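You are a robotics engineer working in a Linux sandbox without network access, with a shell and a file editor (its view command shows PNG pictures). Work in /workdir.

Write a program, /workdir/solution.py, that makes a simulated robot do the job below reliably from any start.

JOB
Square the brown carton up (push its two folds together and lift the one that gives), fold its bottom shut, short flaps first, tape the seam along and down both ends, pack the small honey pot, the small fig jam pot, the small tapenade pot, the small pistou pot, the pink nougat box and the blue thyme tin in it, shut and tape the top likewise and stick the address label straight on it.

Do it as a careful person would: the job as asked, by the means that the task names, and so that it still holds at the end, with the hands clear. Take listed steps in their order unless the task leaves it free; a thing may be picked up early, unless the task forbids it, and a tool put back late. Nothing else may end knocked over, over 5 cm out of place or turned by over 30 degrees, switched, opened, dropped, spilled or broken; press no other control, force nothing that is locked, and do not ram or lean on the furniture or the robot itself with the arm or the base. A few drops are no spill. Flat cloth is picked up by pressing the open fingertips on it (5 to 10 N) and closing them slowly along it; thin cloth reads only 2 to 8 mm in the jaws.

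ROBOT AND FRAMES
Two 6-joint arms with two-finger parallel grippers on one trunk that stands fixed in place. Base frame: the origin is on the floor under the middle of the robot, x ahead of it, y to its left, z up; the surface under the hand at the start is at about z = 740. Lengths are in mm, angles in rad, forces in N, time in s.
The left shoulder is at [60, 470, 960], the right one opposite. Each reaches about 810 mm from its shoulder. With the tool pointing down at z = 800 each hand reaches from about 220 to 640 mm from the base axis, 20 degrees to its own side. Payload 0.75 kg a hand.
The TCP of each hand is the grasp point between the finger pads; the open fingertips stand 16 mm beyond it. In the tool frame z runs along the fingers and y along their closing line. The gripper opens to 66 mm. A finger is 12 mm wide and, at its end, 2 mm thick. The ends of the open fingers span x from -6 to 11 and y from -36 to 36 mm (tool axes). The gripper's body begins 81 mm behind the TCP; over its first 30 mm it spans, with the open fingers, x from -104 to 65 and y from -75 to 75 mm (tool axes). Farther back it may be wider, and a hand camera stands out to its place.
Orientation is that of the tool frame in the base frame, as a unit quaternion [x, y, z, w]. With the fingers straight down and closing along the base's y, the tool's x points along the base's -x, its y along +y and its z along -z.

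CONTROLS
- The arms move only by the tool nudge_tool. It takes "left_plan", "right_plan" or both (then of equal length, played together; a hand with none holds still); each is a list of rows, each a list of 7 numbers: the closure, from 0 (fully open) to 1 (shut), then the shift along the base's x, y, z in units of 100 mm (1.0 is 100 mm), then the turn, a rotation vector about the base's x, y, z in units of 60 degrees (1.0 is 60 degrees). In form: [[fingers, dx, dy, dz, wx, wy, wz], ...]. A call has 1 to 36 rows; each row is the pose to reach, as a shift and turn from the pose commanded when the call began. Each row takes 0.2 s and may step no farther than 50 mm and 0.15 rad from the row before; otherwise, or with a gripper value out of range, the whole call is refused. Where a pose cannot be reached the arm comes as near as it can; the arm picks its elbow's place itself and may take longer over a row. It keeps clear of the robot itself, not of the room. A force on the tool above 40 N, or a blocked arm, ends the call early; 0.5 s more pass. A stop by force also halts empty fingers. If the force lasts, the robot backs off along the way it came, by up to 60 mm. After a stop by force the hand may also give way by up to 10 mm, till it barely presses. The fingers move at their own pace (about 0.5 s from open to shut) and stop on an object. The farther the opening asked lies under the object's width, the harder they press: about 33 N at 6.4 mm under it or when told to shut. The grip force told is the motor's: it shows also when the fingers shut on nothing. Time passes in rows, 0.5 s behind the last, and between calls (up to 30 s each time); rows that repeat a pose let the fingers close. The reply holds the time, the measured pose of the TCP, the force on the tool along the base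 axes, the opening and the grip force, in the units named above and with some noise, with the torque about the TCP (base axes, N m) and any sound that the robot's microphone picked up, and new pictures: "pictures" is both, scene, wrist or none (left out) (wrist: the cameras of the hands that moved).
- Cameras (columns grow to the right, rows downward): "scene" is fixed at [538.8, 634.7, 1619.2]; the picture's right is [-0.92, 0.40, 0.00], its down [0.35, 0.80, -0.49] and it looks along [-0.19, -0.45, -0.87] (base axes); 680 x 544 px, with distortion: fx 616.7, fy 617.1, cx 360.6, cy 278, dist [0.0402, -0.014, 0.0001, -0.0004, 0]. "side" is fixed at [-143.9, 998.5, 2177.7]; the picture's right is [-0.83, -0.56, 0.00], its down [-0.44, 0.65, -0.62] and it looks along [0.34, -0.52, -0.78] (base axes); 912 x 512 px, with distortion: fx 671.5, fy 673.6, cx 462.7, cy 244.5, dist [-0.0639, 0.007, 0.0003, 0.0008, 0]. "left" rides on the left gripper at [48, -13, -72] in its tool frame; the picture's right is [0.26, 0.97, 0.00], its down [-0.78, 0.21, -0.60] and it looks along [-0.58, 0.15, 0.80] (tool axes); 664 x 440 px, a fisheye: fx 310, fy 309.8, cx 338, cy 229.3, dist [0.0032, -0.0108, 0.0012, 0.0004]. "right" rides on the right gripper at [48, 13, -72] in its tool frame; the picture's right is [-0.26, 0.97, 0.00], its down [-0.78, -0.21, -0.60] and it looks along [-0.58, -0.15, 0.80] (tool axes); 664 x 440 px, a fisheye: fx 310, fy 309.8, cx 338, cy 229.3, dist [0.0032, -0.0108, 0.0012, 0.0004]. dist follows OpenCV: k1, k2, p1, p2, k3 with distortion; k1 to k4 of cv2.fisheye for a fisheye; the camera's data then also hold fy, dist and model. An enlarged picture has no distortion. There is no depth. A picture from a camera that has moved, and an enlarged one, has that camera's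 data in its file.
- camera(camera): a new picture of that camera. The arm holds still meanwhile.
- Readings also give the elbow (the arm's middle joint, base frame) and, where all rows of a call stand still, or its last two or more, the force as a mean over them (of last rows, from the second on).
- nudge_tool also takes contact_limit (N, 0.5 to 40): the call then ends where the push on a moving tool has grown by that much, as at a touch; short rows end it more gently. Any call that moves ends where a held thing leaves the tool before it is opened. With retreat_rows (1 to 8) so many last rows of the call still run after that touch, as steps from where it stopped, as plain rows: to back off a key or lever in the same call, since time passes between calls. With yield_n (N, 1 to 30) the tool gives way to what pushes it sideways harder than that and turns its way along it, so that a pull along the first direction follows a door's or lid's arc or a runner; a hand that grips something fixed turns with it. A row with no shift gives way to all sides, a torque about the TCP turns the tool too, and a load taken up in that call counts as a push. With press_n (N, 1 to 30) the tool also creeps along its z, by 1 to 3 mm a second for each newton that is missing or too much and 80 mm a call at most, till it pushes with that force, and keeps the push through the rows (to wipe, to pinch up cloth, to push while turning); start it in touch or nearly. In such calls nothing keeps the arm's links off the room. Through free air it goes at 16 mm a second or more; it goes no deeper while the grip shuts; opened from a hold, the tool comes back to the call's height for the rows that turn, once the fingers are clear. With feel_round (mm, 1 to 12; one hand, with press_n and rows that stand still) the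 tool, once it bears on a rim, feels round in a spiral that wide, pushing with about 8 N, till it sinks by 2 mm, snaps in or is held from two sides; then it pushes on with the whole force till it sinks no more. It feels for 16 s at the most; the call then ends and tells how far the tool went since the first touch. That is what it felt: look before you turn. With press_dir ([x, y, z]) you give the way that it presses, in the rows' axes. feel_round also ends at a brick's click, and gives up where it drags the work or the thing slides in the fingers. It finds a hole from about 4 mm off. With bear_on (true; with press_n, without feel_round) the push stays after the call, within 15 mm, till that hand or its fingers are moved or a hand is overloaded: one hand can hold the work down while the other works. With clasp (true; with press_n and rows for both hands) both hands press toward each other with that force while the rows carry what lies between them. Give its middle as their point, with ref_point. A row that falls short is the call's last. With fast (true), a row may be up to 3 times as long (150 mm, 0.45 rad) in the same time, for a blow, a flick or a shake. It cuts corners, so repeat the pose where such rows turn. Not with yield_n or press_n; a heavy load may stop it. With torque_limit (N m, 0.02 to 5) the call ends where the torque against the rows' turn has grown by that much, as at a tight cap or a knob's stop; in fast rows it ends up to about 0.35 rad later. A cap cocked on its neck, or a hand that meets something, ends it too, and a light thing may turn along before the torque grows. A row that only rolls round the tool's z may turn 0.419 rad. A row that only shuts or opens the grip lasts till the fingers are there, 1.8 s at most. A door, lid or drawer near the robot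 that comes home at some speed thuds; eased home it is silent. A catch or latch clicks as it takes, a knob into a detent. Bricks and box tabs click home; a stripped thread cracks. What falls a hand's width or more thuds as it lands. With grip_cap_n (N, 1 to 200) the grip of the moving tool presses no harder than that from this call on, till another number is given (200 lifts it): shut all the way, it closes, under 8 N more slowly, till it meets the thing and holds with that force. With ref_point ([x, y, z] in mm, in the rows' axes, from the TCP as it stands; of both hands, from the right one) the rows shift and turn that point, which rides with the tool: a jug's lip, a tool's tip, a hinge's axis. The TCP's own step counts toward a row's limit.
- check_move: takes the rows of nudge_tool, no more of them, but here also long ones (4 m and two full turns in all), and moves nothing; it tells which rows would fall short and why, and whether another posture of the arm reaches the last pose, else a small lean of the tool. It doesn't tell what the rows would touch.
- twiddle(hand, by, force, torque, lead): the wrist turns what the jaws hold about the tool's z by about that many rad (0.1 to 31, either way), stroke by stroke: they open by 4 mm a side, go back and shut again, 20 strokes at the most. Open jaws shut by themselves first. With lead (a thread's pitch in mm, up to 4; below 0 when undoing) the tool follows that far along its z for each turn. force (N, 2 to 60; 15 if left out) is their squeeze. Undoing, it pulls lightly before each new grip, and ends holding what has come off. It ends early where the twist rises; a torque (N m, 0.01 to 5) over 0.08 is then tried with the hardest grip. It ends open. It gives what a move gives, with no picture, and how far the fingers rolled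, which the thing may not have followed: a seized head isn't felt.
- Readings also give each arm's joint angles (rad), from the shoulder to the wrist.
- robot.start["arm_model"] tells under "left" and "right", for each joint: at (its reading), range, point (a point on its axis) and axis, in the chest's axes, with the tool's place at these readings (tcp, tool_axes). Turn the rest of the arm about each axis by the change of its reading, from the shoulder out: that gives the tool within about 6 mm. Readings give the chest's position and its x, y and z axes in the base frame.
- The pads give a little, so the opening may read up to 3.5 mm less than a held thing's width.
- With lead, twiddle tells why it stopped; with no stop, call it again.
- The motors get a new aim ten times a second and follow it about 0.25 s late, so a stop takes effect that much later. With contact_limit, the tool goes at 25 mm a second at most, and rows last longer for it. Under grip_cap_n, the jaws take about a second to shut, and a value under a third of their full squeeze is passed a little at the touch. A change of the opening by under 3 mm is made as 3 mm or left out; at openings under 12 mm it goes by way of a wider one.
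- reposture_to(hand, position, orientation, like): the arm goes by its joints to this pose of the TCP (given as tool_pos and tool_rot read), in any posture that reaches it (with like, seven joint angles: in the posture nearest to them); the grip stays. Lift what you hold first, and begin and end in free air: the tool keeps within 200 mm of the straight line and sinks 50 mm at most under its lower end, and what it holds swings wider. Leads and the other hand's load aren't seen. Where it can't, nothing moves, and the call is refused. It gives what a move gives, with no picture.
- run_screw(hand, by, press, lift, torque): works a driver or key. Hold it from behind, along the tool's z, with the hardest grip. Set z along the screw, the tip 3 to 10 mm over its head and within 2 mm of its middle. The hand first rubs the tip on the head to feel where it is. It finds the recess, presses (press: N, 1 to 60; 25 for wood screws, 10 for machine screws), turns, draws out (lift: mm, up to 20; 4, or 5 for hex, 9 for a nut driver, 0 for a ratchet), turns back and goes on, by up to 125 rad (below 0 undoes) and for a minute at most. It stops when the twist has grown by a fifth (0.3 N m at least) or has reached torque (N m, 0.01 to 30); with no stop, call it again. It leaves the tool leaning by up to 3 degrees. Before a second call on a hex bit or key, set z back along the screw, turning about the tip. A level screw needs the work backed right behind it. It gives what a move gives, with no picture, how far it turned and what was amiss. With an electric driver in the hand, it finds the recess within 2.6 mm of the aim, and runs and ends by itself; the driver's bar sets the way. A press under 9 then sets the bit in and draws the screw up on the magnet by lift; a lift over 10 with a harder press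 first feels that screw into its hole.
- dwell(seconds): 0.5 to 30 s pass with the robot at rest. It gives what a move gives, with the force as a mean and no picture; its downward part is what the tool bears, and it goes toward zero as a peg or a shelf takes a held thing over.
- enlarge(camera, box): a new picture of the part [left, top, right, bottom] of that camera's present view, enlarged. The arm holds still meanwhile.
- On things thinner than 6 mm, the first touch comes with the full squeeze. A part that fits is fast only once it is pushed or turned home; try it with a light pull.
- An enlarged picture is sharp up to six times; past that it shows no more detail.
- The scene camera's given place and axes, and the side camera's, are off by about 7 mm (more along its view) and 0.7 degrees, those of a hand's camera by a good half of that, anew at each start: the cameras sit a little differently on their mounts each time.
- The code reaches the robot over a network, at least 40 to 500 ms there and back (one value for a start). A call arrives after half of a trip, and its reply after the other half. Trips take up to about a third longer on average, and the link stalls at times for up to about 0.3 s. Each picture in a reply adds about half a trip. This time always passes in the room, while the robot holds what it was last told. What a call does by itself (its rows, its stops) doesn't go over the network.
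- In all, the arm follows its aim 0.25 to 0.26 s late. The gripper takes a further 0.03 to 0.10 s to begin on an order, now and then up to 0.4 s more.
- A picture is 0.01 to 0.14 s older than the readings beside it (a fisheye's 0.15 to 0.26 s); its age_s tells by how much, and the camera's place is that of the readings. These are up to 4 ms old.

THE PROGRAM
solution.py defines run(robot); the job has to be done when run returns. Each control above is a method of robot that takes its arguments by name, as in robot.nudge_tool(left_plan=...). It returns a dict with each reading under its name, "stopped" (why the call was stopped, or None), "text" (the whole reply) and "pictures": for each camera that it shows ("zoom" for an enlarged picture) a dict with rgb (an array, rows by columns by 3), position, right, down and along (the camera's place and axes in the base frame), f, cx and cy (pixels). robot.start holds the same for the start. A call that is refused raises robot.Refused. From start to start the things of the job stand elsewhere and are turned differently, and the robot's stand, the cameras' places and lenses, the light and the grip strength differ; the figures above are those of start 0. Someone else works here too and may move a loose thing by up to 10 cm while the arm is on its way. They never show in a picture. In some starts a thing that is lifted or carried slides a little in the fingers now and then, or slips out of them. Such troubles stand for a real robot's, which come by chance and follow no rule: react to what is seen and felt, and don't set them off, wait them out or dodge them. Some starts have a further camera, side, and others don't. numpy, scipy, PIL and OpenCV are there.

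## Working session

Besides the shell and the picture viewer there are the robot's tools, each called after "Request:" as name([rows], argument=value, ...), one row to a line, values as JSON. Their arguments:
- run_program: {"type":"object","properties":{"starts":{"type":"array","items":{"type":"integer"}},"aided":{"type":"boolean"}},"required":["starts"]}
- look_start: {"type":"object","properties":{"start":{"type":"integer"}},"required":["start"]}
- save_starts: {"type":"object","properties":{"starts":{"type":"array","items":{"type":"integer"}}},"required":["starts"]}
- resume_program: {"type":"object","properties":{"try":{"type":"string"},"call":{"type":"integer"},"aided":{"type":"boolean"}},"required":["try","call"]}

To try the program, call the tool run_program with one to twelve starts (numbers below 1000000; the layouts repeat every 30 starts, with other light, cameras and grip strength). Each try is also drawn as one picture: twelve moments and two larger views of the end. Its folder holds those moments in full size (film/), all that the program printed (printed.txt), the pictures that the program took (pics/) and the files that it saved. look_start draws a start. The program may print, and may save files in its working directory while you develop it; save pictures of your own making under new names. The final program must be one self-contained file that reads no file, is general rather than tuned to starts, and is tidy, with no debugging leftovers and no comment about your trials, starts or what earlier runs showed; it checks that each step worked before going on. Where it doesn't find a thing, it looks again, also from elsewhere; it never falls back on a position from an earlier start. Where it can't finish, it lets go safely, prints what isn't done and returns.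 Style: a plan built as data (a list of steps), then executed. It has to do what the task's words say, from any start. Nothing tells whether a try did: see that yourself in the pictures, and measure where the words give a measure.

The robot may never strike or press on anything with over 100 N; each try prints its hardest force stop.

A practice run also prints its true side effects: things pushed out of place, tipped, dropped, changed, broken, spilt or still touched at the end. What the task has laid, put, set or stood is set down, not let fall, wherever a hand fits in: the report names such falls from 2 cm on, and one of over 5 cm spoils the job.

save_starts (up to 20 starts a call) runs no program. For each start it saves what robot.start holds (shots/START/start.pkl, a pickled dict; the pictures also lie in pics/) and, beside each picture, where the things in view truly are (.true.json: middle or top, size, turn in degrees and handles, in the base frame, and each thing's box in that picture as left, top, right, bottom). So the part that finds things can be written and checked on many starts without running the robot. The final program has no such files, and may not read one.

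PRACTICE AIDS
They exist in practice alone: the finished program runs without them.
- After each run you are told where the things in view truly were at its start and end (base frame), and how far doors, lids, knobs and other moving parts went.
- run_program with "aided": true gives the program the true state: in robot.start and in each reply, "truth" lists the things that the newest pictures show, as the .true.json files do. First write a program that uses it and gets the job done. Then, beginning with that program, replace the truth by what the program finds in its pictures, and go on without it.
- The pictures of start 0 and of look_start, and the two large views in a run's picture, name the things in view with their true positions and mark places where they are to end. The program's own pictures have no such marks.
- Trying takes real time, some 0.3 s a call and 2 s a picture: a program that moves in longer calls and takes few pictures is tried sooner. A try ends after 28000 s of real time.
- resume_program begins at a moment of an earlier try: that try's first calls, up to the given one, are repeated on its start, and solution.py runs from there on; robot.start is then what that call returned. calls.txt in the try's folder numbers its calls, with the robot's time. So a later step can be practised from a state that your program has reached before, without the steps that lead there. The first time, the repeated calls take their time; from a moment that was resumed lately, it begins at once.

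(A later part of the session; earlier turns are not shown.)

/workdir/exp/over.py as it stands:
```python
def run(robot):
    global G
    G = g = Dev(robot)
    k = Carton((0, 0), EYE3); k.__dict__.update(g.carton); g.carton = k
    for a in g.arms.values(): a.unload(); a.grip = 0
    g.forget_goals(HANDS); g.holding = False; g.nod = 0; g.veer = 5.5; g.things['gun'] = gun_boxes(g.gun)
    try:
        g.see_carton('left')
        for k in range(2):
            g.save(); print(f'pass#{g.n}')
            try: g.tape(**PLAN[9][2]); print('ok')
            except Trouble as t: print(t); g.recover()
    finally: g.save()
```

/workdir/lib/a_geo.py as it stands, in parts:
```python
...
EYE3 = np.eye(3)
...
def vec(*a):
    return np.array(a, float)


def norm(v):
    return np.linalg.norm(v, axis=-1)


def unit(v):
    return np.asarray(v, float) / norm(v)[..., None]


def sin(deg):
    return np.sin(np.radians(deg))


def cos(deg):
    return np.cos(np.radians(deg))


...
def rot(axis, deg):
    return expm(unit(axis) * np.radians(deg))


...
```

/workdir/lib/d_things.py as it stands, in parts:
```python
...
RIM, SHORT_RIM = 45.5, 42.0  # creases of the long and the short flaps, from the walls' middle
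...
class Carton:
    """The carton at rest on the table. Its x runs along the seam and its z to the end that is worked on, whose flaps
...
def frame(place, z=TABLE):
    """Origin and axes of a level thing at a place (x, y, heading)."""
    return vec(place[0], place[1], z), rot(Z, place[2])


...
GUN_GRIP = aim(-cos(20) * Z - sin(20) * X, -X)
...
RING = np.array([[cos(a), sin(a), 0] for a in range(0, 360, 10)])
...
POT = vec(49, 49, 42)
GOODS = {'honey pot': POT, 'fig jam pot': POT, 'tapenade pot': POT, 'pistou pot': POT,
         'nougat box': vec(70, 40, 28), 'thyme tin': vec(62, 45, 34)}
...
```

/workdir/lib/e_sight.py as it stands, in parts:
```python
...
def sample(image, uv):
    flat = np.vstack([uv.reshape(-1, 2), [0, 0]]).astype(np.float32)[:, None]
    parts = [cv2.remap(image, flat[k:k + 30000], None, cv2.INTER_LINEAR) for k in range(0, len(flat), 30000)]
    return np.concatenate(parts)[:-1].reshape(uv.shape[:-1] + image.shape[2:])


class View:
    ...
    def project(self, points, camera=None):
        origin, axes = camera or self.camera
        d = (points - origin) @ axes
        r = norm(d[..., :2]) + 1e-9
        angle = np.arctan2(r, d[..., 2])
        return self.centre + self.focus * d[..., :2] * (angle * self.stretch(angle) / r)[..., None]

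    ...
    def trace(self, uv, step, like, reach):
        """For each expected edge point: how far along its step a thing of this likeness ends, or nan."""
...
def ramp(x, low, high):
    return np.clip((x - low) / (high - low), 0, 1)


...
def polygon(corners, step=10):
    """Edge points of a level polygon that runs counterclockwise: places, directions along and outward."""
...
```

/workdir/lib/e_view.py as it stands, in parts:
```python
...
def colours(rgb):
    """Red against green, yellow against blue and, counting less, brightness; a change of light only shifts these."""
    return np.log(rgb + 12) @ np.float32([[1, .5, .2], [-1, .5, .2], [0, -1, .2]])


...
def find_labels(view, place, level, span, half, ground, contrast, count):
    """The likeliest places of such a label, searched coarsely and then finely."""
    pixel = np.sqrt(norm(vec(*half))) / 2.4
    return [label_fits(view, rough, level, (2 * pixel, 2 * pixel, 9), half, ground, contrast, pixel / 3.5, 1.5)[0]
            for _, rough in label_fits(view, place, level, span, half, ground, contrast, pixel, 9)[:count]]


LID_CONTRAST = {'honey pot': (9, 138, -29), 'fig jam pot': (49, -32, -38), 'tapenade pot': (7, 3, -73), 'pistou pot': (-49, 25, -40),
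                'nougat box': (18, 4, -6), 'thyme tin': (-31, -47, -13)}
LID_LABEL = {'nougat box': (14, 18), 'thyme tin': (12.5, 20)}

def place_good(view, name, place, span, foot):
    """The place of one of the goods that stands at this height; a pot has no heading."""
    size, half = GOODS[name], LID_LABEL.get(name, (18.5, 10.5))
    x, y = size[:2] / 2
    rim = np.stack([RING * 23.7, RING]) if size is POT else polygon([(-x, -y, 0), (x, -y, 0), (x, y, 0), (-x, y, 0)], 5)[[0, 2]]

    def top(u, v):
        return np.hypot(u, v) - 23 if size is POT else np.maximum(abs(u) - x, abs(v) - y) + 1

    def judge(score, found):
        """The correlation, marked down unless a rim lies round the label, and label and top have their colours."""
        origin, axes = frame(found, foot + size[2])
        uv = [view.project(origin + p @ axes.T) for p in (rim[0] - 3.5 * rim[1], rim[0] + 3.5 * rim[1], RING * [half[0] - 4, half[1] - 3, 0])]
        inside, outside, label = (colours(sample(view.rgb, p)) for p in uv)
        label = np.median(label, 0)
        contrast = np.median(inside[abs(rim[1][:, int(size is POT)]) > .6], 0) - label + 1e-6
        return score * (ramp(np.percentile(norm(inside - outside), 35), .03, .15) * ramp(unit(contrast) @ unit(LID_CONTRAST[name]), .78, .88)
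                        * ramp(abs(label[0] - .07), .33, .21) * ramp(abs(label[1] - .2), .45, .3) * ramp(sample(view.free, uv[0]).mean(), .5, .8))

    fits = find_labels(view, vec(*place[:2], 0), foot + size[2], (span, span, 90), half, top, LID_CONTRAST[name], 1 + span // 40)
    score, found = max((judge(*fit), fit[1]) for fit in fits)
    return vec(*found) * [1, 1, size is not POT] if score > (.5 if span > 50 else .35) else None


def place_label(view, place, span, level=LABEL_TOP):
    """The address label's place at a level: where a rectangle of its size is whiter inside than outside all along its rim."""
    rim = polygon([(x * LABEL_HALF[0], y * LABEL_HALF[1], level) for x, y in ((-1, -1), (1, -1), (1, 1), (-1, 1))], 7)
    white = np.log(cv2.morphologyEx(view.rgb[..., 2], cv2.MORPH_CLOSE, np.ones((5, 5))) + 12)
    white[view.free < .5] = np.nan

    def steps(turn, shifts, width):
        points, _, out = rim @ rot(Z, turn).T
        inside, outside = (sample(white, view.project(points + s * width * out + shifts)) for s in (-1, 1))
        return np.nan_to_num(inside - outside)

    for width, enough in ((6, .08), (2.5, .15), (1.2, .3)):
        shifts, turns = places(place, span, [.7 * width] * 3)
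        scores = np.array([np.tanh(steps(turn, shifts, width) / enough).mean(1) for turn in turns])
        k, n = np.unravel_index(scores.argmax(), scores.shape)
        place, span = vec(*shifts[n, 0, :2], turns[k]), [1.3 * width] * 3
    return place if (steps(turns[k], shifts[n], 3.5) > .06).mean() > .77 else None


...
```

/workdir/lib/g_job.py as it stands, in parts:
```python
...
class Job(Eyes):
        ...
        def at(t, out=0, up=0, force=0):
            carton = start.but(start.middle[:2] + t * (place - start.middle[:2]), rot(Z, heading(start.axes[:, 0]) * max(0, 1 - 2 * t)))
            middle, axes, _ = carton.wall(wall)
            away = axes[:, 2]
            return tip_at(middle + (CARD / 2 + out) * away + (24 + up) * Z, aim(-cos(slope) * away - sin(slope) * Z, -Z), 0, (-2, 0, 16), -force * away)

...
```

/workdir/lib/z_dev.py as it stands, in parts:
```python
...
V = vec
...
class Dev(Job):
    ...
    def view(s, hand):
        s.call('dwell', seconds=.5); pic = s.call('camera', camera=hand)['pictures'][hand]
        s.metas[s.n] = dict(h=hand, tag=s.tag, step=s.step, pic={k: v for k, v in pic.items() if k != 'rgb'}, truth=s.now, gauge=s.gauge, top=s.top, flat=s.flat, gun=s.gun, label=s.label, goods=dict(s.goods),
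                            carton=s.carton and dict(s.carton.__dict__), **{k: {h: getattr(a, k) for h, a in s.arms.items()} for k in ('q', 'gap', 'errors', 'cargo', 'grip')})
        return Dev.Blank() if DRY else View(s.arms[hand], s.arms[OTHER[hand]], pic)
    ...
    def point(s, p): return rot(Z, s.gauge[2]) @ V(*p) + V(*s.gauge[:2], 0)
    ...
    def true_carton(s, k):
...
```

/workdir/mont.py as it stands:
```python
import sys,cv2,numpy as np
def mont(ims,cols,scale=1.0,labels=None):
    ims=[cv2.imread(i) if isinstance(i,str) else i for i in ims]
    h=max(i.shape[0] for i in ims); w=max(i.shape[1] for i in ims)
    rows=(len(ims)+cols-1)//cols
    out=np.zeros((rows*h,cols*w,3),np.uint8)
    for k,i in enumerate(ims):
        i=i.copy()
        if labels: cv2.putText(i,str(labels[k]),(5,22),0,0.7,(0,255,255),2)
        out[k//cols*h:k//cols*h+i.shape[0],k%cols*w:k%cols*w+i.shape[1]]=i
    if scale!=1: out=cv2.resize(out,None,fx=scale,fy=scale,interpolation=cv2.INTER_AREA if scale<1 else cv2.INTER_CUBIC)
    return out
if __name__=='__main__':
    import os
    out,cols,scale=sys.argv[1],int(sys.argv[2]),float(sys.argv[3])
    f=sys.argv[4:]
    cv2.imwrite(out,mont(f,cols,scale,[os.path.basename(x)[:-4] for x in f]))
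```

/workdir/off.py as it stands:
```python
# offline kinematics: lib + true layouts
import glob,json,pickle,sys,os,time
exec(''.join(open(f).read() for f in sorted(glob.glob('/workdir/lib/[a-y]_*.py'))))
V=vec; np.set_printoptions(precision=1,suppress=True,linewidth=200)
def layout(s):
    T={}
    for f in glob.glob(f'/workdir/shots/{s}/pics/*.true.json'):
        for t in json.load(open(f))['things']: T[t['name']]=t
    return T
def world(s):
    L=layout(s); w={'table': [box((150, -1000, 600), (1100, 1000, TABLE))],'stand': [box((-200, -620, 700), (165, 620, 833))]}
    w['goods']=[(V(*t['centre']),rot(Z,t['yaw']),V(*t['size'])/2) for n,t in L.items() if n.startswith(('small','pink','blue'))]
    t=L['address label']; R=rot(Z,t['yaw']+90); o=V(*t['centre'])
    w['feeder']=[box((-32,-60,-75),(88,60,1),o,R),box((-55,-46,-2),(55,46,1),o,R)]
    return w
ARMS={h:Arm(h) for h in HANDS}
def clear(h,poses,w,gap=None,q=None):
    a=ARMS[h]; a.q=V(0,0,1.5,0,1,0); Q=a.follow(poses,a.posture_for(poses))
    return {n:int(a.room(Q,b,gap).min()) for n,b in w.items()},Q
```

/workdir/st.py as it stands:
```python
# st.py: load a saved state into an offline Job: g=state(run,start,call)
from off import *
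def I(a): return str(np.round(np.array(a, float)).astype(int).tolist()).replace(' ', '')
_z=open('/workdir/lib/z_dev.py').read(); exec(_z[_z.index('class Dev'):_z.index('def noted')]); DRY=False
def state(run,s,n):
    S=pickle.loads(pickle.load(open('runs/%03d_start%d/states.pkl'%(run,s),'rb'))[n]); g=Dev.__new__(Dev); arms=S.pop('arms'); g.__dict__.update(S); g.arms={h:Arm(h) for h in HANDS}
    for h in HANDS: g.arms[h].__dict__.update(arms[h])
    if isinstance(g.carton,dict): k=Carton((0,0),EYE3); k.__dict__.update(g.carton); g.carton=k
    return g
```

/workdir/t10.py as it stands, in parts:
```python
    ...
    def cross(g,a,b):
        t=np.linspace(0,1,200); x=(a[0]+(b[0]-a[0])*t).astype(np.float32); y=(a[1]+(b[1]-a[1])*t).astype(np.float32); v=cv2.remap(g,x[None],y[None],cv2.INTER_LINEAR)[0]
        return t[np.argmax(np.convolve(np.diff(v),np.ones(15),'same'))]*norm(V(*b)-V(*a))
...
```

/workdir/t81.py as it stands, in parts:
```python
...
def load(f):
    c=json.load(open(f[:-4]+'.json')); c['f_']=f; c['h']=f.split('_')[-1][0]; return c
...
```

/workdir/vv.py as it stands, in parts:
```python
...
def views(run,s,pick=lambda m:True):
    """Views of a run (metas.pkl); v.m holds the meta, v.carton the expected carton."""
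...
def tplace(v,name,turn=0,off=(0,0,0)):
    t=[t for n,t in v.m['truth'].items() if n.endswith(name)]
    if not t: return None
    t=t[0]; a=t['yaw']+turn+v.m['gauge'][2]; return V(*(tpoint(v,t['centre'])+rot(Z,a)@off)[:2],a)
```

```bash
cd /workdir; cat > t83.py <<'P'
# t83.py RUN S first last : roller in the TRUE carton frame at every call
from st import *
run,s,a,b=map(int,sys.argv[1:5]); T=pickle.load(open(f'runs/{run:03d}_start{s}/trace.pkl','rb')); S=pickle.load(open(f'runs/{run:03d}_start{s}/states.pkl','rb'))
g=state(run,s,max(n for n in S if n<=a)); c=g.carton; pt=g.point; known={}
for t in T:
    known.update(t['truth'])
    if not a<=t['n']<=b or t['name']=='dwell': continue
    k=t['truth'].get('red tape gun'); p,R=t['pose']['right']; G=R@GUN_GRIP.T; g.now=known if not t['truth'] else t['truth']
    if not k: continue
    tc,x,r,n=g.true_carton(c)
    h=pt(k['handles'][0]); d=unit(pt(k['centre'])-h); w=unit(G[:,2]-d*(G[:,2]@d)); u=rot(w,-10.36)@d; r=h+234.5*u-33.5*np.cross(w,u); uu=G.T@u
    q=(r-tc.at(0,0,RIM+14))@tc.axes
    print(t['n'],'roller',I(q),'twist%.0f nod%.0f'%(np.degrees(np.arctan2(uu[1],uu[0])),np.degrees(np.arcsin(uu[2]))),'slide',I(G.T@(h-p)),'lag',I(t['rlag']),'F',I(t['force']['right']),'gap%.1f'%t['gap']['right'],'carton',I(x[:3]),*[e[7:40] for e in t['extra'] if 'heard' in e])
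P
python3 t83.py 89 4029 210 238; echo; python3 t83.py 88 4029 192 215
```

```text
210 roller [96,-421,-183] twist0 nod-0 slide [-35,2,2] lag [0,0,-1] F [-3,2,1] gap22.0 carton [0,2,0]
211 roller [96,-417,-84] twist-1 nod-0 slide [-34,2,3] lag [1,4,2] F [-2,1,-10] gap22.0 carton [0,2,0]
212 roller [97,-417,-83] twist-1 nod-1 slide [-34,2,3] lag [2,3,3] F [-1,0,-10] gap22.0 carton [0,2,0]
213 roller [97,-417,-83] twist-1 nod-1 slide [-34,2,3] lag [2,3,4] F [0,1,-10] gap22.0 carton [0,2,0]
214 roller [97,-418,-82] twist-1 nod-1 slide [-34,2,3] lag [3,3,5] F [0,0,-10] gap22.0 carton [0,2,0]
215 roller [99,-418,-80] twist-0 nod-1 slide [-34,2,3] lag [3,3,5] F [0,0,-9] gap22.0 carton [0,2,0]
216 roller [88,2,14] twist-1 nod0 slide [-34,1,2] lag [-1,1,0] F [2,1,0] gap22.0 carton [0,2,0]
218 roller [87,2,14] twist-1 nod0 slide [-34,2,2] lag [-1,1,-1] F [3,2,0] gap22.0 carton [0,2,0]
219 roller [125,-9,-58] twist-0 nod0 slide [-35,1,2] lag [1,1,-4] F [22,11,-7] gap22.0 carton [0,2,0]
220 roller [120,-12,-58] twist16 nod-2 slide [-30,-7,3] lag [-9,-6,6] F [21,7,-8] gap26.6 carton [0,5,0] rip
221 roller [121,-12,-58] twist18 nod-2 slide [-29,-8,4] lag [-7,-7,7] F [23,9,-6] gap27.4 carton [0,6,0]
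222 roller [122,-13,-23] twist20 nod-2 slide [-29,-9,4] lag [-10,-8,3] F [8,0,-11] gap28.1 carton [0,6,0] rip
223 roller [92,-4,7] twist1 nod-6 slide [-26,0,3] lag [-1,0,-1] F [22,10,-4] gap22.0 carton [0,6,0]
224 roller [91,-1,-1] twist-2 nod-6 slide [-26,1,2] lag [3,4,3] F [0,1,5] gap22.0 carton [0,7,0] rip
225 roller [88,-1,0] twist-2 nod-7 slide [-26,2,3] lag [2,3,0] F [-5,-4,-1] gap22.0 carton [0,7,0]
227 roller [90,-1,-1] twist-2 nod-7 slide [-26,1,3] lag [2,2,0] F [0,1,0] gap22.0 carton [0,7,0]
228 roller [90,-1,0] twist-2 nod-7 slide [-26,2,3] lag [2,2,1] F [0,0,0] gap22.0 carton [0,7,0]
229 roller [-92,-14,-1] twist-2 nod-7 slide [-27,2,4] lag [4,2,-2] F [8,4,3] gap22.0 carton [0,15,0] rip, rip, rip, rip
230 roller [-92,-17,8] twist-1 nod-7 slide [-26,1,4] lag [1,4,4] F [6,8,-6] gap22.0 carton [0,22,0]
231 roller [-122,-14,-20] twist-1 nod-8 slide [-26,1,4] lag [0,4,4] F [0,0,1] gap22.0 carton [0,22,0]
232 roller [-120,-15,-38] twist-18 nod-13 slide [-21,6,5] lag [6,4,8] F [2,7,-6] gap27.0 carton [0,22,0]
233 roller [-122,-13,-43] twist-20 nod-13 slide [-21,7,5] lag [2,3,6] F [-10,-7,-2] gap27.4 carton [0,22,0]
234 roller [-121,-13,-71] twist-20 nod-13 slide [-20,8,4] lag [4,4,8] F [-5,0,1] gap27.7 carton [0,22,0]
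235 roller [-135,-8,-64] twist-22 nod-13 slide [-20,8,4] lag [12,6,10] F [-10,-6,-1] gap28.4 carton [0,22,0] snap
236 roller [-102,-16,76] twist-11 nod-13 slide [-19,5,3] lag [3,2,0] F [2,0,-9] gap24.5 carton [0,22,0]
237 roller [-103,3,78] twist-11 nod-13 slide [-18,5,4] lag [2,2,2] F [3,2,-8] gap24.5 carton [1,3,0]
238 roller [69,-374,-125] twist-11 nod-14 slide [-18,4,3] lag [2,4,2] F [-6,4,-2] gap24.5 carton [1,3,0]

192 roller [98,-424,-85] twist-0 nod-1 slide [-36,2,5] lag [1,2,-1] F [0,1,-10] gap22.0 carton [1,2,0]
193 roller [98,-427,-84] twist-1 nod-0 slide [-35,2,4] lag [1,1,1] F [0,-1,-10] gap22.0 carton [1,2,0]
194 roller [90,2,14] twist-0 nod-1 slide [-36,1,4] lag [0,0,-2] F [2,2,0] gap22.0 carton [1,2,0]
196 roller [90,2,13] twist-0 nod-1 slide [-36,2,4] lag [0,0,-3] F [2,2,0] gap22.0 carton [1,2,0]
197 roller [126,-6,-58] twist-0 nod-1 slide [-36,1,4] lag [2,-2,-4] F [21,10,-7] gap22.0 carton [1,2,0]
198 roller [122,-6,-59] twist16 nod-2 slide [-31,-7,5] lag [-6,-9,3] F [22,6,-8] gap26.3 carton [1,2,0] rip
199 roller [120,-8,-59] twist17 nod-2 slide [-30,-8,5] lag [-5,-10,5] F [23,8,-7] gap27.0 carton [1,2,0]
200 roller [121,-6,-23] twist18 nod-2 slide [-31,-9,5] lag [-8,-9,1] F [6,0,-12] gap27.4 carton [1,2,0] rip
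201 roller [96,2,7] twist1 nod-7 slide [-28,0,5] lag [1,-3,-2] F [21,10,-3] gap22.0 carton [1,2,0] rip
202 roller [90,6,0] twist-2 nod-6 slide [-28,1,4] lag [3,0,2] F [-7,-4,5] gap22.0 carton [1,1,0] rip
203 roller [89,7,1] twist-3 nod-7 slide [-28,2,5] lag [4,-1,0] F [8,3,2] gap22.0 carton [1,1,0]
205 roller [89,7,1] twist-3 nod-7 slide [-28,2,5] lag [4,-1,0] F [8,3,1] gap22.0 carton [1,1,0]
206 roller [90,4,1] twist-1 nod-8 slide [-28,1,5] lag [2,0,1] F [-11,-5,4] gap22.0 carton [1,-1,0] rip
207 roller [93,5,-1] twist-1 nod-8 slide [-27,1,5] lag [2,0,1] F [-8,-4,4] gap22.0 carton [1,-2,0]
208 roller [-94,3,-1] twist-3 nod-8 slide [-28,2,6] lag [6,-2,-2] F [9,4,3] gap22.3 carton [1,-2,0] rip, rip, rip, rip
209 roller [-93,3,4] twist-1 nod-8 slide [-27,2,6] lag [3,0,2] F [4,7,-6] gap22.0 carton [1,0,0]
210 roller [-125,4,-25] twist-2 nod-8 slide [-28,1,6] lag [1,1,1] F [1,0,2] gap22.0 carton [1,0,0]
211 roller [-121,4,-38] twist-18 nod-13 slide [-22,7,7] lag [7,0,5] F [2,8,-7] gap26.6 carton [1,0,0] rip
212 roller [-122,7,-43] twist-20 nod-14 slide [-22,8,7] lag [3,0,4] F [-11,-7,-3] gap27.4 carton [1,0,0]
213 roller [-121,7,-70] twist-20 nod-14 slide [-21,8,7] lag [5,0,6] F [-5,1,2] gap27.4 carton [1,0,0] rip
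214 roller [-135,6,-62] twist-22 nod-13 slide [-22,9,7] lag [11,2,8] F [-10,-7,0] gap28.1 carton [1,4,0] snap
215 roller [-83,2,81] twist-6 nod-14 slide [-19,3,5] lag [3,0,-1] F [1,0,-9] gap23.0 carton [1,4,1]
```

```bash
cd /workdir; cat > t84.py <<'P'
# sway of the upside-down carton vs the left hand's lag, bottom taping
from st import *
for d in sorted(glob.glob('runs/08[34589]_start*')):
    run,s=int(d[5:8]),int(d.split('start')[1]); T=pickle.load(open(d+'/trace.pkl','rb')); M=pickle.load(open(d+'/metas.pkl','rb'))
    S=pickle.load(open(d+'/states.pkl','rb')); g=state(run,s,max(n for n in S if pickle.loads(S[n])['step']<=9))
    for k,c in enumerate(T):
        if c['step']==9 and c['n'] in M and M[c['n']]['tag']=='roller' and M[c['n']]['asked'][0][2]!=0:
            car=Carton((0,0),EYE3); car.__dict__.update(M[c['n']]['carton']); out=[]
            rows=[t for t in T[k-4:k+19] if t['name']=='nudge_tool']
            for t in rows:
                f=[v for n,v in t['truth'].items() if n in('brown carton front bottom flap','brown carton back bottom flap')]
                if not f: out.append('?'); continue
                y=np.mean([((g.point(v['centre'])-car.middle)@car.axes)[1]-48.5*np.sign(((g.point(v['centre'])-car.middle)@car.axes)[1]) for v in f])
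                out.append('%.0f/%.0f'%(y,t['lag']['left'][1]))
            print(run,s,*out[:3],'|',*out[6:])
P
python3 t84.py
```

```text
83 12 1/1 -1/0 -1/1 | -1/1 -1/1 -1/4 -1/4 -2/4 -2/0 -2/1 -2/-1 -2/-1 -2/-1 -2/-1 -2/-1 2/-1
83 16 1/2 -1/0 -1/1 | -0/1 -0/1 -0/3 -0/3 -1/0 -1/0 -1/0 -1/-0 -1/-0 -0/-0 -0/-0 1/-0 1/-1
83 2 0/2 -1/0 -1/0 | -1/0 -1/0 -1/3 -1/3 -2/3 -2/0 -2/1 -1/-1 -1/-1 -1/-1 -1/-1 -1/-1 3/-1
83 6 -0/3 -0/2 -0/7 | -0/7 -0/8 -0/8 -1/8 -2/8 -2/2 -1/2 -1/-1 -1/-1 -1/-1 -1/-1 -1/-1 2/-1
83 7 1/1 -0/1 -0/1 | -0/1 -0/1 -0/4 -0/4 -0/1 -0/1 -0/-1 -0/-1 -0/-1 -0/-1 -0/-1 1/-1 2/-1
84 60 1/2 1/2 1/2 | 1/3 1/4 0/7 -1/7 -2/1 -2/1 -2/1 -2/0 -2/0 -2/0 -2/0 -0/0 -0/0
84 69 0/1 -0/1 -0/1 | -0/2 -0/2 -1/4 -2/4 -3/4 -4/1 -4/2 -2/-0 -1/-0 -1/-0 -1/-0 -1/-1 4/-0
84 77 1/2 -1/-1 -1/-1 | -0/-0 -0/-0 -0/3 -0/3 -1/3 -1/0 -1/0 -1/-0 -1/-0 -1/-0 -1/-1 -1/-1 1/-1
84 78 2/2 1/1 1/2 | 1/2 1/2 1/4 1/4 -1/4 -1/2 -1/2 -0/-0 -0/-0 -0/-1 -0/-1 -0/-1 2/-1
84 79 2/3 2/2 2/8 | 2/8 2/8 2/8 2/8 2/1 2/1 3/-1 3/-1 3/-1 3/-1 3/-1 5/-2 5/-2
84 81 0/2 -2/1 -2/1 | -2/1 -2/2 -2/4 -2/4 -3/4 -4/0 -4/1 -2/-0 -2/-0 -2/-1 -2/-1 -2/-0 2/-1
84 82 1/1 -0/0 -0/1 | -0/1 -0/1 -0/3 -0/3 -2/4 -2/0 -1/1 -1/-0 -1/-0 -1/-1 -1/-1 -1/-1 -0/-1
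84 85 2/2 2/1 2/1 | 2/2 1/2 0/5 -0/5 -0/6 -1/1 -1/1 0/-0 0/-0 0/-1 0/-1 1/-1 6/-0
85 13 1/1 0/1 0/1 | 0/2 0/2 0/4 -1/4 -1/2 -1/3 -1/0 -1/-0 -1/-0 -1/-0 -1/-0 1/-0 2/-1
85 14 1/2 1/2 2/7 | 2/8 2/8 1/8 -0/8 -0/1 -0/1 -0/-1 -0/-1 -0/-1 -0/-1 -0/-1 2/-1 3/-1
85 15 2/3 3/2 3/8 | 3/8 3/8 1/8 1/8 1/0 1/1 1/-1 1/-1 1/-1 1/-1 1/-1 2/-1 2/-1
85 26 1/2 1/2 1/2 | -0/5 -0/5 -0/5 -3/5 -3/5 -3/2 -3/2 -1/-0 2/-0 2/-0 2/-0 2/-1 7/-0
85 27 2/2 1/2 1/3 | 1/7 1/7 1/7 -0/7 -1/8 -1/1 -1/1 1/0 1/-0 1/-0 1/-0 1/-0 6/-0
85 29 5/2 4/0 4/1 | 4/1 4/1 4/1 4/1 1/-0 1/1 1/0 1/1 1/1 1/1 1/-1 1/-1
85 29 1/-1 1/3 1/3 | 2/4 2/4 2/4 2/4 2/2 2/3 2/2 2/2 2/2 2/2 2/-1 2/-1
85 29 1/1 1/3 1/4 | 2/4 2/5 2/5 2/5 1/5 1/1 1/1 1/-1 1/-1 1/-1 1/-1 1/-1 1/-1
85 3 1/2 1/1 2/2 | 2/7 2/7 1/7 1/7 1/-0 1/-0 1/-1 1/-1 1/-1 1/-1 1/-1 2/-1 2/-2
85 69 3/1 2/2 2/2 | 2/2 2/2 1/4 0/4 -2/4 -3/2 -3/2 1/-1 1/-1 1/-1 1/-1 2/-1 7/-1
85 85 1/2 0/-0 0/-0 | 0/0 0/0 0/2 -1/2 -1/3 -1/1 -1/1 0/-0 0/-0 0/-0 0/-0 0/-0 4/-1
88 4029 2/2 2/3 2/4 | 2/4 3/5 1/8 1/8 -1/8 -2/1 -2/1 0/-1 0/-1 0/-1 0/-1 0/-1 4/-1
88 4036 0/3 1/2 1/7 | 1/8 1/8 0/8 -1/8 -2/8 -3/1 -3/1 -2/-0 -2/-0 -2/-0 -2/-0 -2/-0 -0/-0
89 4029 2/0 2/5 2/5 | 6/6 6/6 8/6 8/6 8/2 15/2 22/1 22/1 22/1 22/1 22/1 22/1 22/0
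89 4029 1/0 1/5 1/5 | 7/6 7/6 8/6 8/6 8/1 14/1 21/0 21/0 21/0 21/-0 21/-0 21/-0 21/-0
```

```bash
cd /workdir; rm exp/over.py
cat > t85.py <<'P'
from vv import *
vs=views(88,4036,lambda m:m['step']==19 and m['tag']=='good')
import inspect
src=open('lib/e_view.py').read(); src=src[src.index('def place_good'):src.index('def place_label')]
src=src.replace("        return score * (","        print('   ',I(found),'corr%.2f rim%.2f col%.2f'%(score,np.percentile(norm(inside - outside), 35),unit(contrast) @ unit(LID_CONTRAST[name])),np.round(label*100),np.round(contrast*100),'free%.2f'%sample(view.free, uv[0]).mean())\n        return score * (")
exec(src)
for v in vs:
    for a in v.m['asked']:
        if a[1]=='nougat box':
            print(v.n,a[3],I(a[2]),I(tplace(v,'nougat box',90))); print('  ->',place_good(v,*a[1:]) is not None)
P
python3 t85.py 2>&1 | grep -v 'corr-\|corr0.[012]' | head -70
```

```text
363 200 [328,313,76] [329,314,76]
    [329,314,76] corr0.62 rim0.16 col0.98 [  5.  11. 332.] [11.  0. -3.] free1.00
    [425,316,78] corr0.45 rim0.11 col0.59 [-10. -16. 325.] [12. 22.  3.] free1.00
    [270,137,2] corr0.44 rim0.03 col0.82 [-38.  42. 233.] [38. 21. 10.] free1.00
    [333,197,50] corr0.36 rim0.09 col0.83 [-18.  31. 260.] [ 32.  36. -16.] free0.70
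    [474,205,80] corr0.34 rim0.01 col0.82 [-16.  15. 311.] [21. 18.  1.] free1.00
    [232,155,-10] corr0.33 rim0.05 col0.57 [-33.  34. 243.] [ 3.  8. -8.] free1.00
  -> True
369 12 [329,314,76] [329,314,76]
    [329,314,75] corr0.52 rim0.41 col0.12 [ 11.  24. 318.] [  7. -10.   8.] free1.00
  -> False
380 200 [329,314,76] [329,314,76]
    [331,313,76] corr0.55 rim0.12 col0.99 [  0.   5. 334.] [ 7.  3. -3.] free1.00
    [427,314,76] corr0.46 rim0.01 col0.63 [-14. -15. 328.] [13. 20.  4.] free1.00
    [233,163,-20] corr0.44 rim0.05 col0.77 [-34.  39. 241.] [ 6.  8. -8.] free1.00
    [392,208,-87] corr0.42 rim0.03 col0.87 [-18.  17. 309.] [ 22.  21. -12.] free1.00
    [207,111,-9] corr0.43 rim0.05 col0.54 [-35.  52. 222.] [37.  3. 30.] free0.66
    [446,208,-88] corr0.40 rim0.02 col0.83 [-16.  16. 315.] [19. 18. -1.] free1.00
  -> False
383 200 [329,314,76] [329,314,76]
    [329,313,75] corr0.59 rim0.19 col0.99 [  0.   5. 334.] [ 7.  3. -3.] free1.00
    [421,315,75] corr0.54 rim0.08 col0.75 [-24. -28. 323.] [22. 24.  3.] free1.00
    [393,221,-86] corr0.42 rim0.03 col0.85 [-23.  18. 303.] [25. 23. -4.] free1.00
    [275,203,-33] corr0.42 rim0.10 col0.76 [-15.  60. 233.] [43. 45.  5.] free0.45
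    [340,219,76] corr0.41 rim0.07 col0.81 [-28.  32. 258.] [33. 35. -4.] free1.00
    [206,226,-12] corr0.40 rim0.06 col0.67 [-38.  43. 232.] [66. 19. 40.] free0.60
  -> True
389 12 [329,313,75] [329,314,76]
  -> False
400 200 [329,313,75] [329,314,76]
    [329,313,76] corr0.68 rim0.21 col0.99 [  5.  12. 331.] [12.  1. -4.] free1.00
    [425,315,76] corr0.46 rim0.02 col0.61 [-13. -20. 323.] [16. 26.  4.] free1.00
    [270,129,-2] corr0.44 rim0.04 col0.84 [-36.  42. 230.] [36. 23.  6.] free1.00
    [389,207,-88] corr0.41 rim0.03 col0.88 [-18.  17. 303.] [ 21.  18. -14.] free0.98
    [206,216,2] corr0.40 rim0.04 col1.00 [-32.  36. 232.] [ 39.   9. -14.] free1.00
    [232,173,4] corr0.39 rim0.04 col0.49 [-32.  32. 244.] [  2.  10. -13.] free1.00
  -> True
406 12 [329,313,76] [329,314,76]
    [329,314,75] corr0.50 rim0.41 col0.03 [ 11.  24. 318.] [  6. -10.   9.] free1.00
  -> False
417 200 [329,313,76] [329,314,76]
    [330,313,76] corr0.67 rim0.21 col0.97 [  6.  13. 331.] [11. -0. -4.] free1.00
    [232,160,-20] corr0.46 rim0.05 col0.76 [-34.  39. 234.] [ 6.  8. -7.] free1.00
    [426,314,78] corr0.47 rim0.05 col0.62 [-13. -20. 322.] [15. 25.  3.] free1.00
    [206,110,-10] corr0.46 rim0.06 col0.65 [-38.  52. 216.] [43.  7. 27.] free0.62
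    [390,207,-87] corr0.42 rim0.03 col0.87 [-18.  17. 302.] [ 22.  21. -13.] free1.00
    [450,208,-92] corr0.40 rim0.03 col0.81 [-16.  16. 308.] [20. 19.  0.] free1.00
  -> True
423 12 [330,313,76] [329,314,76]
    [329,313,74] corr0.42 rim0.42 col-0.40 [ 11.  24. 323.] [ -1. -13.   6.] free1.00
  -> False
434 200 [330,313,76] [329,314,76]
    [331,313,75] corr0.55 rim0.12 col0.99 [  0.   5. 334.] [ 7.  2. -3.] free1.00
    [232,161,-21] corr0.46 rim0.04 col0.76 [-34.  38. 241.] [ 5.  6. -8.] free1.00
    [425,314,-99] corr0.46 rim0.08 col0.68 [-14. -15. 329.] [13. 17.  3.] free1.00
    [398,208,-87] corr0.42 rim0.03 col0.86 [-17.  17. 314.] [ 21.  21. -11.] free1.00
    [205,223,2] corr0.41 rim0.03 col0.98 [-32.  43. 231.] [35. 10. -4.] free1.00
    [207,110,-15] corr0.43 rim0.06 col0.61 [-36.  50. 224.] [42.  6. 29.] free0.68
  -> False
437 200 [330,313,76] [329,314,76]
    [329,313,75] corr0.67 rim0.21 col1.00 [  0.   8. 333.] [10.  1. -4.] free1.00
    [421,315,76] corr0.52 rim0.09 col0.71 [-24. -31. 323.] [22. 30.  1.] free1.00
    [397,221,-87] corr0.42 rim0.04 col0.87 [-22.  18. 305.] [23. 21. -8.] free1.00
    [206,224,-12] corr0.41 rim0.07 col0.63 [-37.  42. 230.] [63. 21. 42.] free0.59
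    [274,204,-33] corr0.40 rim0.08 col0.66 [-21.  54. 228.] [39. 47. 13.] free0.46
    [452,221,-92] corr0.40 rim0.05 col0.84 [-20.  17. 306.] [22. 18.  1.] free1.00
  -> True
443 12 [329,313,75] [329,314,76]
    [327,313,75] corr0.45 rim0.27 col0.29 [ 11.  23. 317.] [ 9. -9.  8.] free1.00
  -> False
```

```bash
cd /workdir; cat > t86.py <<'P'
# cache candidate features for place_good over many aided runs: t86.py part
from vv import *
part=int(sys.argv[1]); out=[]; rng=np.random.default_rng(part)
def feats(view,name,place,span,foot):
    size, half = GOODS[name], LID_LABEL.get(name, (18.5, 10.5)); x, y = size[:2] / 2
    rim = np.stack([RING * 23.7, RING]) if size is POT else polygon([(-x, -y, 0), (x, -y, 0), (x, y, 0), (-x, y, 0)], 5)[[0, 2]]
    edge = polygon([(a*half[0], b*half[1], 0) for a, b in ((-1, -1), (1, -1), (1, 1), (-1, 1))], 3)[[0, 2]]
    edge = edge[:, abs(edge[1][:, int(size is POT)]) > .6]
    top=lambda u,v: np.hypot(u, v) - 23 if size is POT else np.maximum(abs(u) - x, abs(v) - y) + 1
    R=[]
    for score,found in find_labels(view, vec(*place[:2], 0), foot + size[2], (span, span, 90), half, top, LID_CONTRAST[name], 1 + span // 40):
        origin, axes = frame(found, foot + size[2])
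        uv = [view.project(origin + p @ axes.T) for p in (rim[0] - 3.5 * rim[1], rim[0] + 3.5 * rim[1], RING * [half[0] - 4, half[1] - 3, 0], edge[0]-2.5*edge[1], edge[0]+2.5*edge[1], edge[0]-3.2*edge[1], edge[0]+3.2*edge[1])]
        C=[colours(sample(view.rgb, p)) for p in uv]
        R.append(dict(corr=score,found=V(*found),C=C,sel=abs(rim[1][:, int(size is POT)]) > .6,free=sample(view.free, uv[0]).mean()))
    return R
D=[d for d in sorted(glob.glob('runs/0[78]*_start*')) if int(d[5:8]) in(79,81,83,84,85,88) and os.path.exists(d+'/metas.pkl')]
for d in D[part::2]:
    run,s=int(d[5:8]),int(d.split('start')[1])
    for v in views(run,s,lambda m:m['tag']=='good'):
        for a in v.m['asked']:
            if a[0]!='good': continue
            _,name,place,span,foot=a; t=tplace(v,name)
            out.append(dict(v=(run,s,v.n),name=name,span=span,foot=foot,true=t,R=feats(v,name,place,span,foot),shift=0))
            if span==12:
                for r in(24,34,50):
                    ang=rng.uniform(0,360); out.append(dict(v=(run,s,v.n),name=name,span=span,foot=foot,true=t,R=feats(v,name,place+r*V(cos(ang),sin(ang),0),span,foot),shift=r))
pickle.dump(out,open('goods%d.pkl'%part,'wb')); print(len(out))
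P
export OMP_NUM_THREADS=1; (time python3 t86.py 0) > t0.log 2>&1 & (python3 t86.py 1) > t1.log 2>&1; wait; cat t0.log t1.log
```

```text
1138

real	6m4.404s
user	5m59.994s
sys	0m0.496s
1015
```

```bash
cd /workdir; cat > t87.py <<'P'
from vv import *
D=pickle.load(open('goods0.pkl','rb'))+pickle.load(open('goods1.pkl','rb'))
def old(c,name):
    inside,outside,label=c['C'][:3]; label=np.median(label,0); contrast=np.median(inside[c['sel']],0)-label+1e-6
    return c['corr']*(ramp(np.percentile(norm(inside - outside), 35), .03, .15) * ramp(unit(contrast) @ unit(LID_CONTRAST[name]), .78, .88)* ramp(abs(label[0] - .07), .33, .21) * ramp(abs(label[1] - .2), .45, .3) * ramp(c['free'], .5, .8))
def new(c,name,k=3,rim=(.03,.11),col=(.75,.87),sh=(.5,.9)):
    inside,outside=c['C'][:2]; label,ground=c['C'][k:k+2]; L=unit(V(*LID_CONTRAST[name])); steps=ground-label; contrast=np.median(steps,0)+1e-6; label=np.median(label,0)
    share=(unit(steps+1e-6)@L>.6).mean()
    return c['corr']*(ramp(np.percentile(norm(inside - outside), 35), *rim) * ramp(unit(contrast) @ L, *col)* ramp(abs(label[0] - .07), .33, .21) * ramp(abs(label[1] - .2), .45, .3) * ramp(c['free'], .5, .8)*ramp(share,*sh))
def ev(f,show=4):
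    for kind,pick in(('wide',lambda d:d['span']>50),('hover',lambda d:d['span']==12),('packed',lambda d:d['span']==30)):
        P,N=[],[]
        for d in filter(pick,D):
            t=d['true']
            if t is None: continue
            good=[f(c,d['name']) for c in d['R'] if norm((c['found']-t)[:2])<6]; bad=[f(c,d['name']) for c in d['R'] if norm((c['found']-t)[:2])>8]
            if good and not d['shift']: P.append((round(float(max(good)),2),d['name'][:3],d['v']))
            if bad: N.append((round(float(max(bad)),2),d['name'][:3],d['v'],d['shift']))
        P.sort(); N.sort(reverse=True); print(kind,len(P),len(N),'pos pct',np.percentile([p[0] for p in P],(1,3,10,50)).round(2).tolist(),'\n   P',*P[:show],'\n   N',*N[:show])
if __name__=='__main__':
    ev(old,5); print(); ev(new,5); print(); ev(lambda c,n:new(c,n,5),5)
P
python3 t87.py
```

```text
wide 976 1008 pos pct [0.0, 0.17, 0.68, 0.91] 
   P (0.0, 'fig', (79, 10, 65)) (0.0, 'fig', (81, 53, 68)) (0.0, 'nou', (79, 2, 321)) (0.0, 'nou', (81, 2, 377)) (0.0, 'nou', (81, 6, 333)) 
   N (0.65, 'tap', (83, 7, 331), 0) (0.62, 'tap', (83, 7, 311), 0) (0.55, 'tap', (81, 34, 315), 0) (0.54, 'tap', (85, 69, 277), 0) (0.53, 'tap', (81, 34, 274), 0)
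hover 221 622 pos pct [0.0, 0.58, 0.77, 0.89] 
   P (0.0, 'nou', (88, 4036, 369)) (0.0, 'nou', (88, 4036, 406)) (0.0, 'nou', (88, 4036, 423)) (0.0, 'nou', (88, 4036, 443)) (0.56, 'nou', (85, 15, 410)) 
   N (0.66, 'thy', (85, 15, 431), 24) (0.62, 'tap', (85, 85, 320), 24) (0.61, 'pis', (81, 34, 340), 24) (0.58, 'tap', (85, 13, 319), 24) (0.57, 'fig', (83, 16, 301), 24)
packed 217 0 pos pct [0.3, 0.57, 0.71, 0.89] 
   P (0.0, 'nou', (85, 13, 372)) (0.09, 'fig', (85, 15, 318)) (0.27, 'pis', (85, 15, 376)) (0.44, 'nou', (83, 16, 374)) (0.48, 'thy', (81, 34, 394)) 
   N

wide 976 1008 pos pct [0.0, 0.18, 0.69, 0.91] 
   P (0.0, 'fig', (79, 10, 65)) (0.0, 'fig', (81, 53, 68)) (0.0, 'nou', (79, 2, 321)) (0.0, 'nou', (81, 2, 377)) (0.0, 'nou', (81, 6, 333)) 
   N (0.69, 'tap', (81, 34, 274), 0) (0.65, 'tap', (83, 7, 331), 0) (0.63, 'tap', (85, 85, 315), 0) (0.62, 'tap', (83, 7, 311), 0) (0.61, 'thy', (85, 27, 66), 0)
hover 221 622 pos pct [0.5, 0.58, 0.77, 0.89] 
   P (0.42, 'nou', (88, 4036, 423)) (0.45, 'nou', (88, 4036, 443)) (0.5, 'nou', (88, 4036, 406)) (0.52, 'nou', (88, 4036, 369)) (0.56, 'nou', (85, 15, 410)) 
   N (0.66, 'thy', (85, 15, 431), 24) (0.6, 'pis', (81, 34, 340), 24) (0.57, 'fig', (83, 16, 301), 24) (0.55, 'tap', (85, 85, 320), 24) (0.52, 'tap', (85, 13, 319), 24)
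packed 217 0 pos pct [0.3, 0.58, 0.71, 0.89] 
   P (0.14, 'hon', (84, 69, 304)) (0.26, 'hon', (85, 69, 294)) (0.28, 'nou', (85, 13, 372)) (0.39, 'fig', (85, 15, 318)) (0.41, 'pis', (85, 15, 376)) 
   N

wide 976 1008 pos pct [0.0, 0.16, 0.69, 0.91] 
   P (0.0, 'fig', (79, 10, 65)) (0.0, 'fig', (81, 53, 68)) (0.0, 'nou', (79, 2, 321)) (0.0, 'nou', (81, 2, 377)) (0.0, 'nou', (81, 6, 333)) 
   N (0.69, 'tap', (81, 34, 274), 0) (0.65, 'tap', (83, 7, 331), 0) (0.64, 'tap', (85, 85, 315), 0) (0.62, 'tap', (85, 69, 277), 0) (0.62, 'tap', (83, 7, 311), 0)
hover 221 622 pos pct [0.5, 0.58, 0.77, 0.89] 
   P (0.42, 'nou', (88, 4036, 423)) (0.45, 'nou', (88, 4036, 443)) (0.5, 'nou', (88, 4036, 406)) (0.52, 'nou', (88, 4036, 369)) (0.56, 'nou', (85, 15, 410)) 
   N (0.66, 'thy', (85, 15, 431), 24) (0.6, 'pis', (81, 34, 340), 24) (0.57, 'fig', (83, 16, 301), 24) (0.55, 'tap', (85, 85, 320), 24) (0.52, 'tap', (85, 13, 319), 24)
packed 217 0 pos pct [0.48, 0.63, 0.71, 0.89] 
   P (0.28, 'nou', (85, 13, 372)) (0.38, 'fig', (85, 15, 318)) (0.48, 'hon', (84, 69, 304)) (0.49, 'pis', (85, 15, 376)) (0.58, 'nou', (85, 15, 422)) 
   N
```

```bash
cd /workdir; cat > t88.py <<'P'
from t87 import *
for f,nm in((old,'old'),(lambda c,n:new(c,n,5),'new')):
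  print(nm); miss=0
  for d in D:
    if d['span']>50 and d['true'] is not None:
        S=[f(c,d['name']) for c in d['R']]; c=d['R'][int(np.argmax(S))]; e=(c['found']-d['true'])[:2]
        if max(S)>.42 and norm(e)>6: print('  wrong',d['v'],d['name'],d['span'],'%.2f'%max(S),I(e))
        miss+=max(S)<=.5
  print('miss',miss)
f=lambda c,n:new(c,n,5)
for d in D:
    if d['span']>50 and d['true'] is not None:
        g=[c for c in d['R'] if norm((c['found']-d['true'])[:2])<6]
        if g and f(g[0],d['name'])<.55 and d['span']==200:
            c=g[0]; i,o=c['C'][:2]; l,gr=c['C'][5:7]; L=unit(V(*LID_CONTRAST[d['name']])); print(d['v'],d['name'][:3],'%.2f corr%.2f rim%.2f col%.2f sh%.2f free%.2f'%(f(c,d['name']),c['corr'],np.percentile(norm(i-o),35),unit(np.median(gr-l,0))@L,(unit(gr-l+1e-6)@L>.6).mean(),c['free']),I(100*np.median(l,0)))
P
python3 t88.py
```

```text
old
  wrong (83, 7, 311) tapenade pot 120 0.62 [70,-103]
miss 92
new
  wrong (83, 7, 296) tapenade pot 120 0.48 [34,-49]
  wrong (83, 7, 311) tapenade pot 120 0.62 [70,-103]
  wrong (85, 26, 65) thyme tin 200 0.55 [21,176]
miss 87
(81, 53, 65) hon 0.36 corr0.82 rim0.87 col0.99 sh1.00 free0.63 [8,20,328]
(84, 77, 65) fig 0.03 corr0.63 rim0.50 col0.99 sh0.79 free0.52 [13,16,317]
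(84, 79, 65) hon 0.29 corr0.75 rim0.44 col0.98 sh1.00 free0.62 [9,15,327]
(85, 15, 65) nou 0.47 corr0.47 rim0.18 col1.00 sh1.00 free1.00 [2,9,333]
(85, 15, 68) nou 0.48 corr0.48 rim0.21 col0.99 sh1.00 free1.00 [8,13,329]
(85, 15, 382) nou 0.52 corr0.52 rim0.29 col1.00 sh1.00 free1.00 [4,14,331]
(85, 15, 404) nou 0.55 corr0.55 rim0.34 col1.00 sh1.00 free1.00 [10,21,324]
(88, 4036, 380) nou 0.55 corr0.55 rim0.12 col0.98 sh1.00 free1.00 [0,5,334]
(79, 10, 65) fig 0.00 corr0.69 rim0.00 col0.96 sh0.50 free0.55 [1,0,334]
(83, 53, 65) hon 0.47 corr0.81 rim0.78 col1.00 sh1.00 free0.67 [9,20,327]
(83, 7, 65) hon 0.50 corr0.50 rim0.17 col0.99 sh1.00 free1.00 [5,16,330]
(83, 7, 68) hon 0.53 corr0.53 rim0.27 col0.99 sh1.00 free1.00 [4,14,331]
(84, 69, 65) thy 0.00 corr0.72 rim0.00 col0.97 sh0.50 free0.56 [2,5,332]
(85, 26, 65) thy 0.06 corr0.72 rim0.29 col0.99 sh0.63 free0.57 [2,4,331]
(85, 69, 65) thy 0.00 corr0.72 rim0.00 col0.97 sh0.50 free0.56 [3,5,332]
(85, 69, 312) fig 0.52 corr0.81 rim0.81 col1.00 sh0.96 free0.69 [11,22,312]
(88, 4029, 65) thy 0.00 corr0.75 rim0.00 col0.95 sh0.50 free0.59 [2,4,332]
```

```bash
cd /workdir; cat > t89.py <<'P'
from t87 import *
def F(c,name):
    i,o=c['C'][:2]; l,gr=c['C'][5:7]; L=unit(V(*LID_CONTRAST[name])); m=np.median(l,0)
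    return c['corr'],np.percentile(norm(i-o),35),np.percentile(norm(i-o),15),unit(np.median(gr-l,0)+1e-6)@L,(unit(gr-l+1e-6)@L>.6).mean(),(unit(gr-l+1e-6)@L>.8).mean(),np.median(gr-l,0)@L,c['free'],m[0],m[1]
for name in GOODS:
    P=[];N=[]
    for d in D:
        if d['name']!=name or d['true'] is None or d['shift']: continue
        for c in d['R']:
            e=norm((c['found']-d['true'])[:2]); f=F(c,name)
            if e<6 and f[7]>.8: P.append(f)
            elif e>30 and new(c,name,5)>.25: N.append((*f,d['v']))
    P=np.array(P); np.set_printoptions(precision=2); print(name,len(P),'corr rim35 rim15 col sh6 sh8 size free l0 l1'); print('   min',P.min(0)); print('   2% ',np.percentile(P,2,axis=0))
    for n in sorted(N,reverse=True)[:5]: print('     N',np.array(n[:-1]),n[-1])
P
python3 t89.py
```

```text
honey pot 157 corr rim35 rim15 col sh6 sh8 size free l0 l1
   min [ 0.5   0.17  0.13  0.94  0.96  0.96  0.15  1.   -0.06  0.01]
   2%  [0.58 0.26 0.21 0.95 1.   1.   0.19 1.   0.   0.01]
     N [0.62 0.08 0.06 0.94 1.   0.93 0.57 1.   0.14 0.16] (84, 79, 68)
     N [ 0.49  0.19  0.09  0.95  0.93  0.93  0.65  1.   -0.01  0.15] (85, 15, 71)
     N [ 0.48  0.1   0.05  0.87  0.93  0.5   0.24  1.   -0.06 -0.12] (81, 28, 275)
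     N [ 0.47  0.1   0.04  0.93  0.96  0.75  0.31  1.   -0.01 -0.03] (83, 7, 65)
     N [0.47 0.3  0.07 0.93 0.89 0.71 0.72 1.   0.06 0.1 ] (85, 15, 281)
fig jam pot 184 corr rim35 rim15 col sh6 sh8 size free l0 l1
   min [ 0.74  0.26  0.23  0.89  1.    1.    0.24  0.83 -0.05  0.  ]
   2%  [0.8  0.32 0.26 0.93 1.   1.   0.29 1.   0.   0.  ]
tapenade pot 218 corr rim35 rim15 col sh6 sh8 size free l0 l1
   min [ 0.58  0.15  0.11  0.9   1.    0.96  0.2   1.   -0.06 -0.01]
   2%  [ 0.7   0.16  0.14  0.95  1.    1.    0.26  1.   -0.    0.  ]
     N [ 0.71  0.09  0.06  0.91  1.    1.    0.31  1.   -0.17  0.12] (81, 34, 65)
     N [ 0.71  0.07  0.04  0.89  1.    1.    0.54  1.   -0.03 -0.09] (85, 69, 65)
     N [ 0.71  0.07  0.03  0.89  1.    1.    0.53  1.   -0.03 -0.1 ] (84, 69, 65)
     N [ 0.7   0.1   0.04  0.87  1.    1.    0.56  1.   -0.03 -0.1 ] (85, 69, 277)
     N [ 0.7   0.09  0.03  0.87  1.    0.93  0.57  1.   -0.03 -0.1 ] (84, 69, 287)
pistou pot 246 corr rim35 rim15 col sh6 sh8 size free l0 l1
   min [ 0.73  0.22  0.12  0.82  1.    0.5   0.2   0.82 -0.08  0.  ]
   2%  [ 0.82  0.33  0.19  0.91  1.    1.    0.32  1.   -0.01  0.01]
     N [ 0.64  0.08  0.04  0.93  0.89  0.89  0.3   1.   -0.02  0.06] (81, 34, 65)
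     N [ 0.52  0.12  0.04  0.9   0.93  0.75  0.06  1.   -0.19  0.15] (84, 69, 287)
     N [ 0.51  0.09  0.03  0.9   0.93  0.75  0.05  1.   -0.18  0.14] (85, 69, 312)
nougat box 266 corr rim35 rim15 col sh6 sh8 size free l0 l1
   min [ 0.38  0.12  0.    0.85  0.96  0.61  0.05  0.81 -0.07 -0.02]
   2%  [ 0.48  0.15  0.11  0.93  1.    0.96  0.07  0.99 -0.01 -0.  ]
     N [0.42 0.22 0.02 0.92 1.   0.86 0.22 0.92 0.12 0.05] (84, 81, 65)
thyme tin 283 corr rim35 rim15 col sh6 sh8 size free l0 l1
   min [ 0.39  0.02  0.01  0.89  0.6   0.53  0.01  0.82 -0.1  -0.05]
   2%  [ 0.59  0.11  0.06  0.93  1.    0.93  0.05  0.88 -0.04 -0.01]
     N [0.62 0.12 0.06 0.86 1.   0.93 0.28 1.   0.17 0.55] (84, 81, 65)
     N [0.61 0.24 0.05 0.9  1.   0.97 0.44 1.   0.15 0.58] (85, 27, 66)
     N [0.6  0.07 0.03 0.9  1.   0.9  0.26 1.   0.1  0.39] (83, 6, 65)
     N [0.59 0.07 0.03 0.88 1.   0.9  0.24 1.   0.12 0.39] (81, 6, 71)
     N [0.57 0.21 0.02 0.85 0.9  0.47 0.21 1.   0.04 0.3 ] (79, 8, 65)
```

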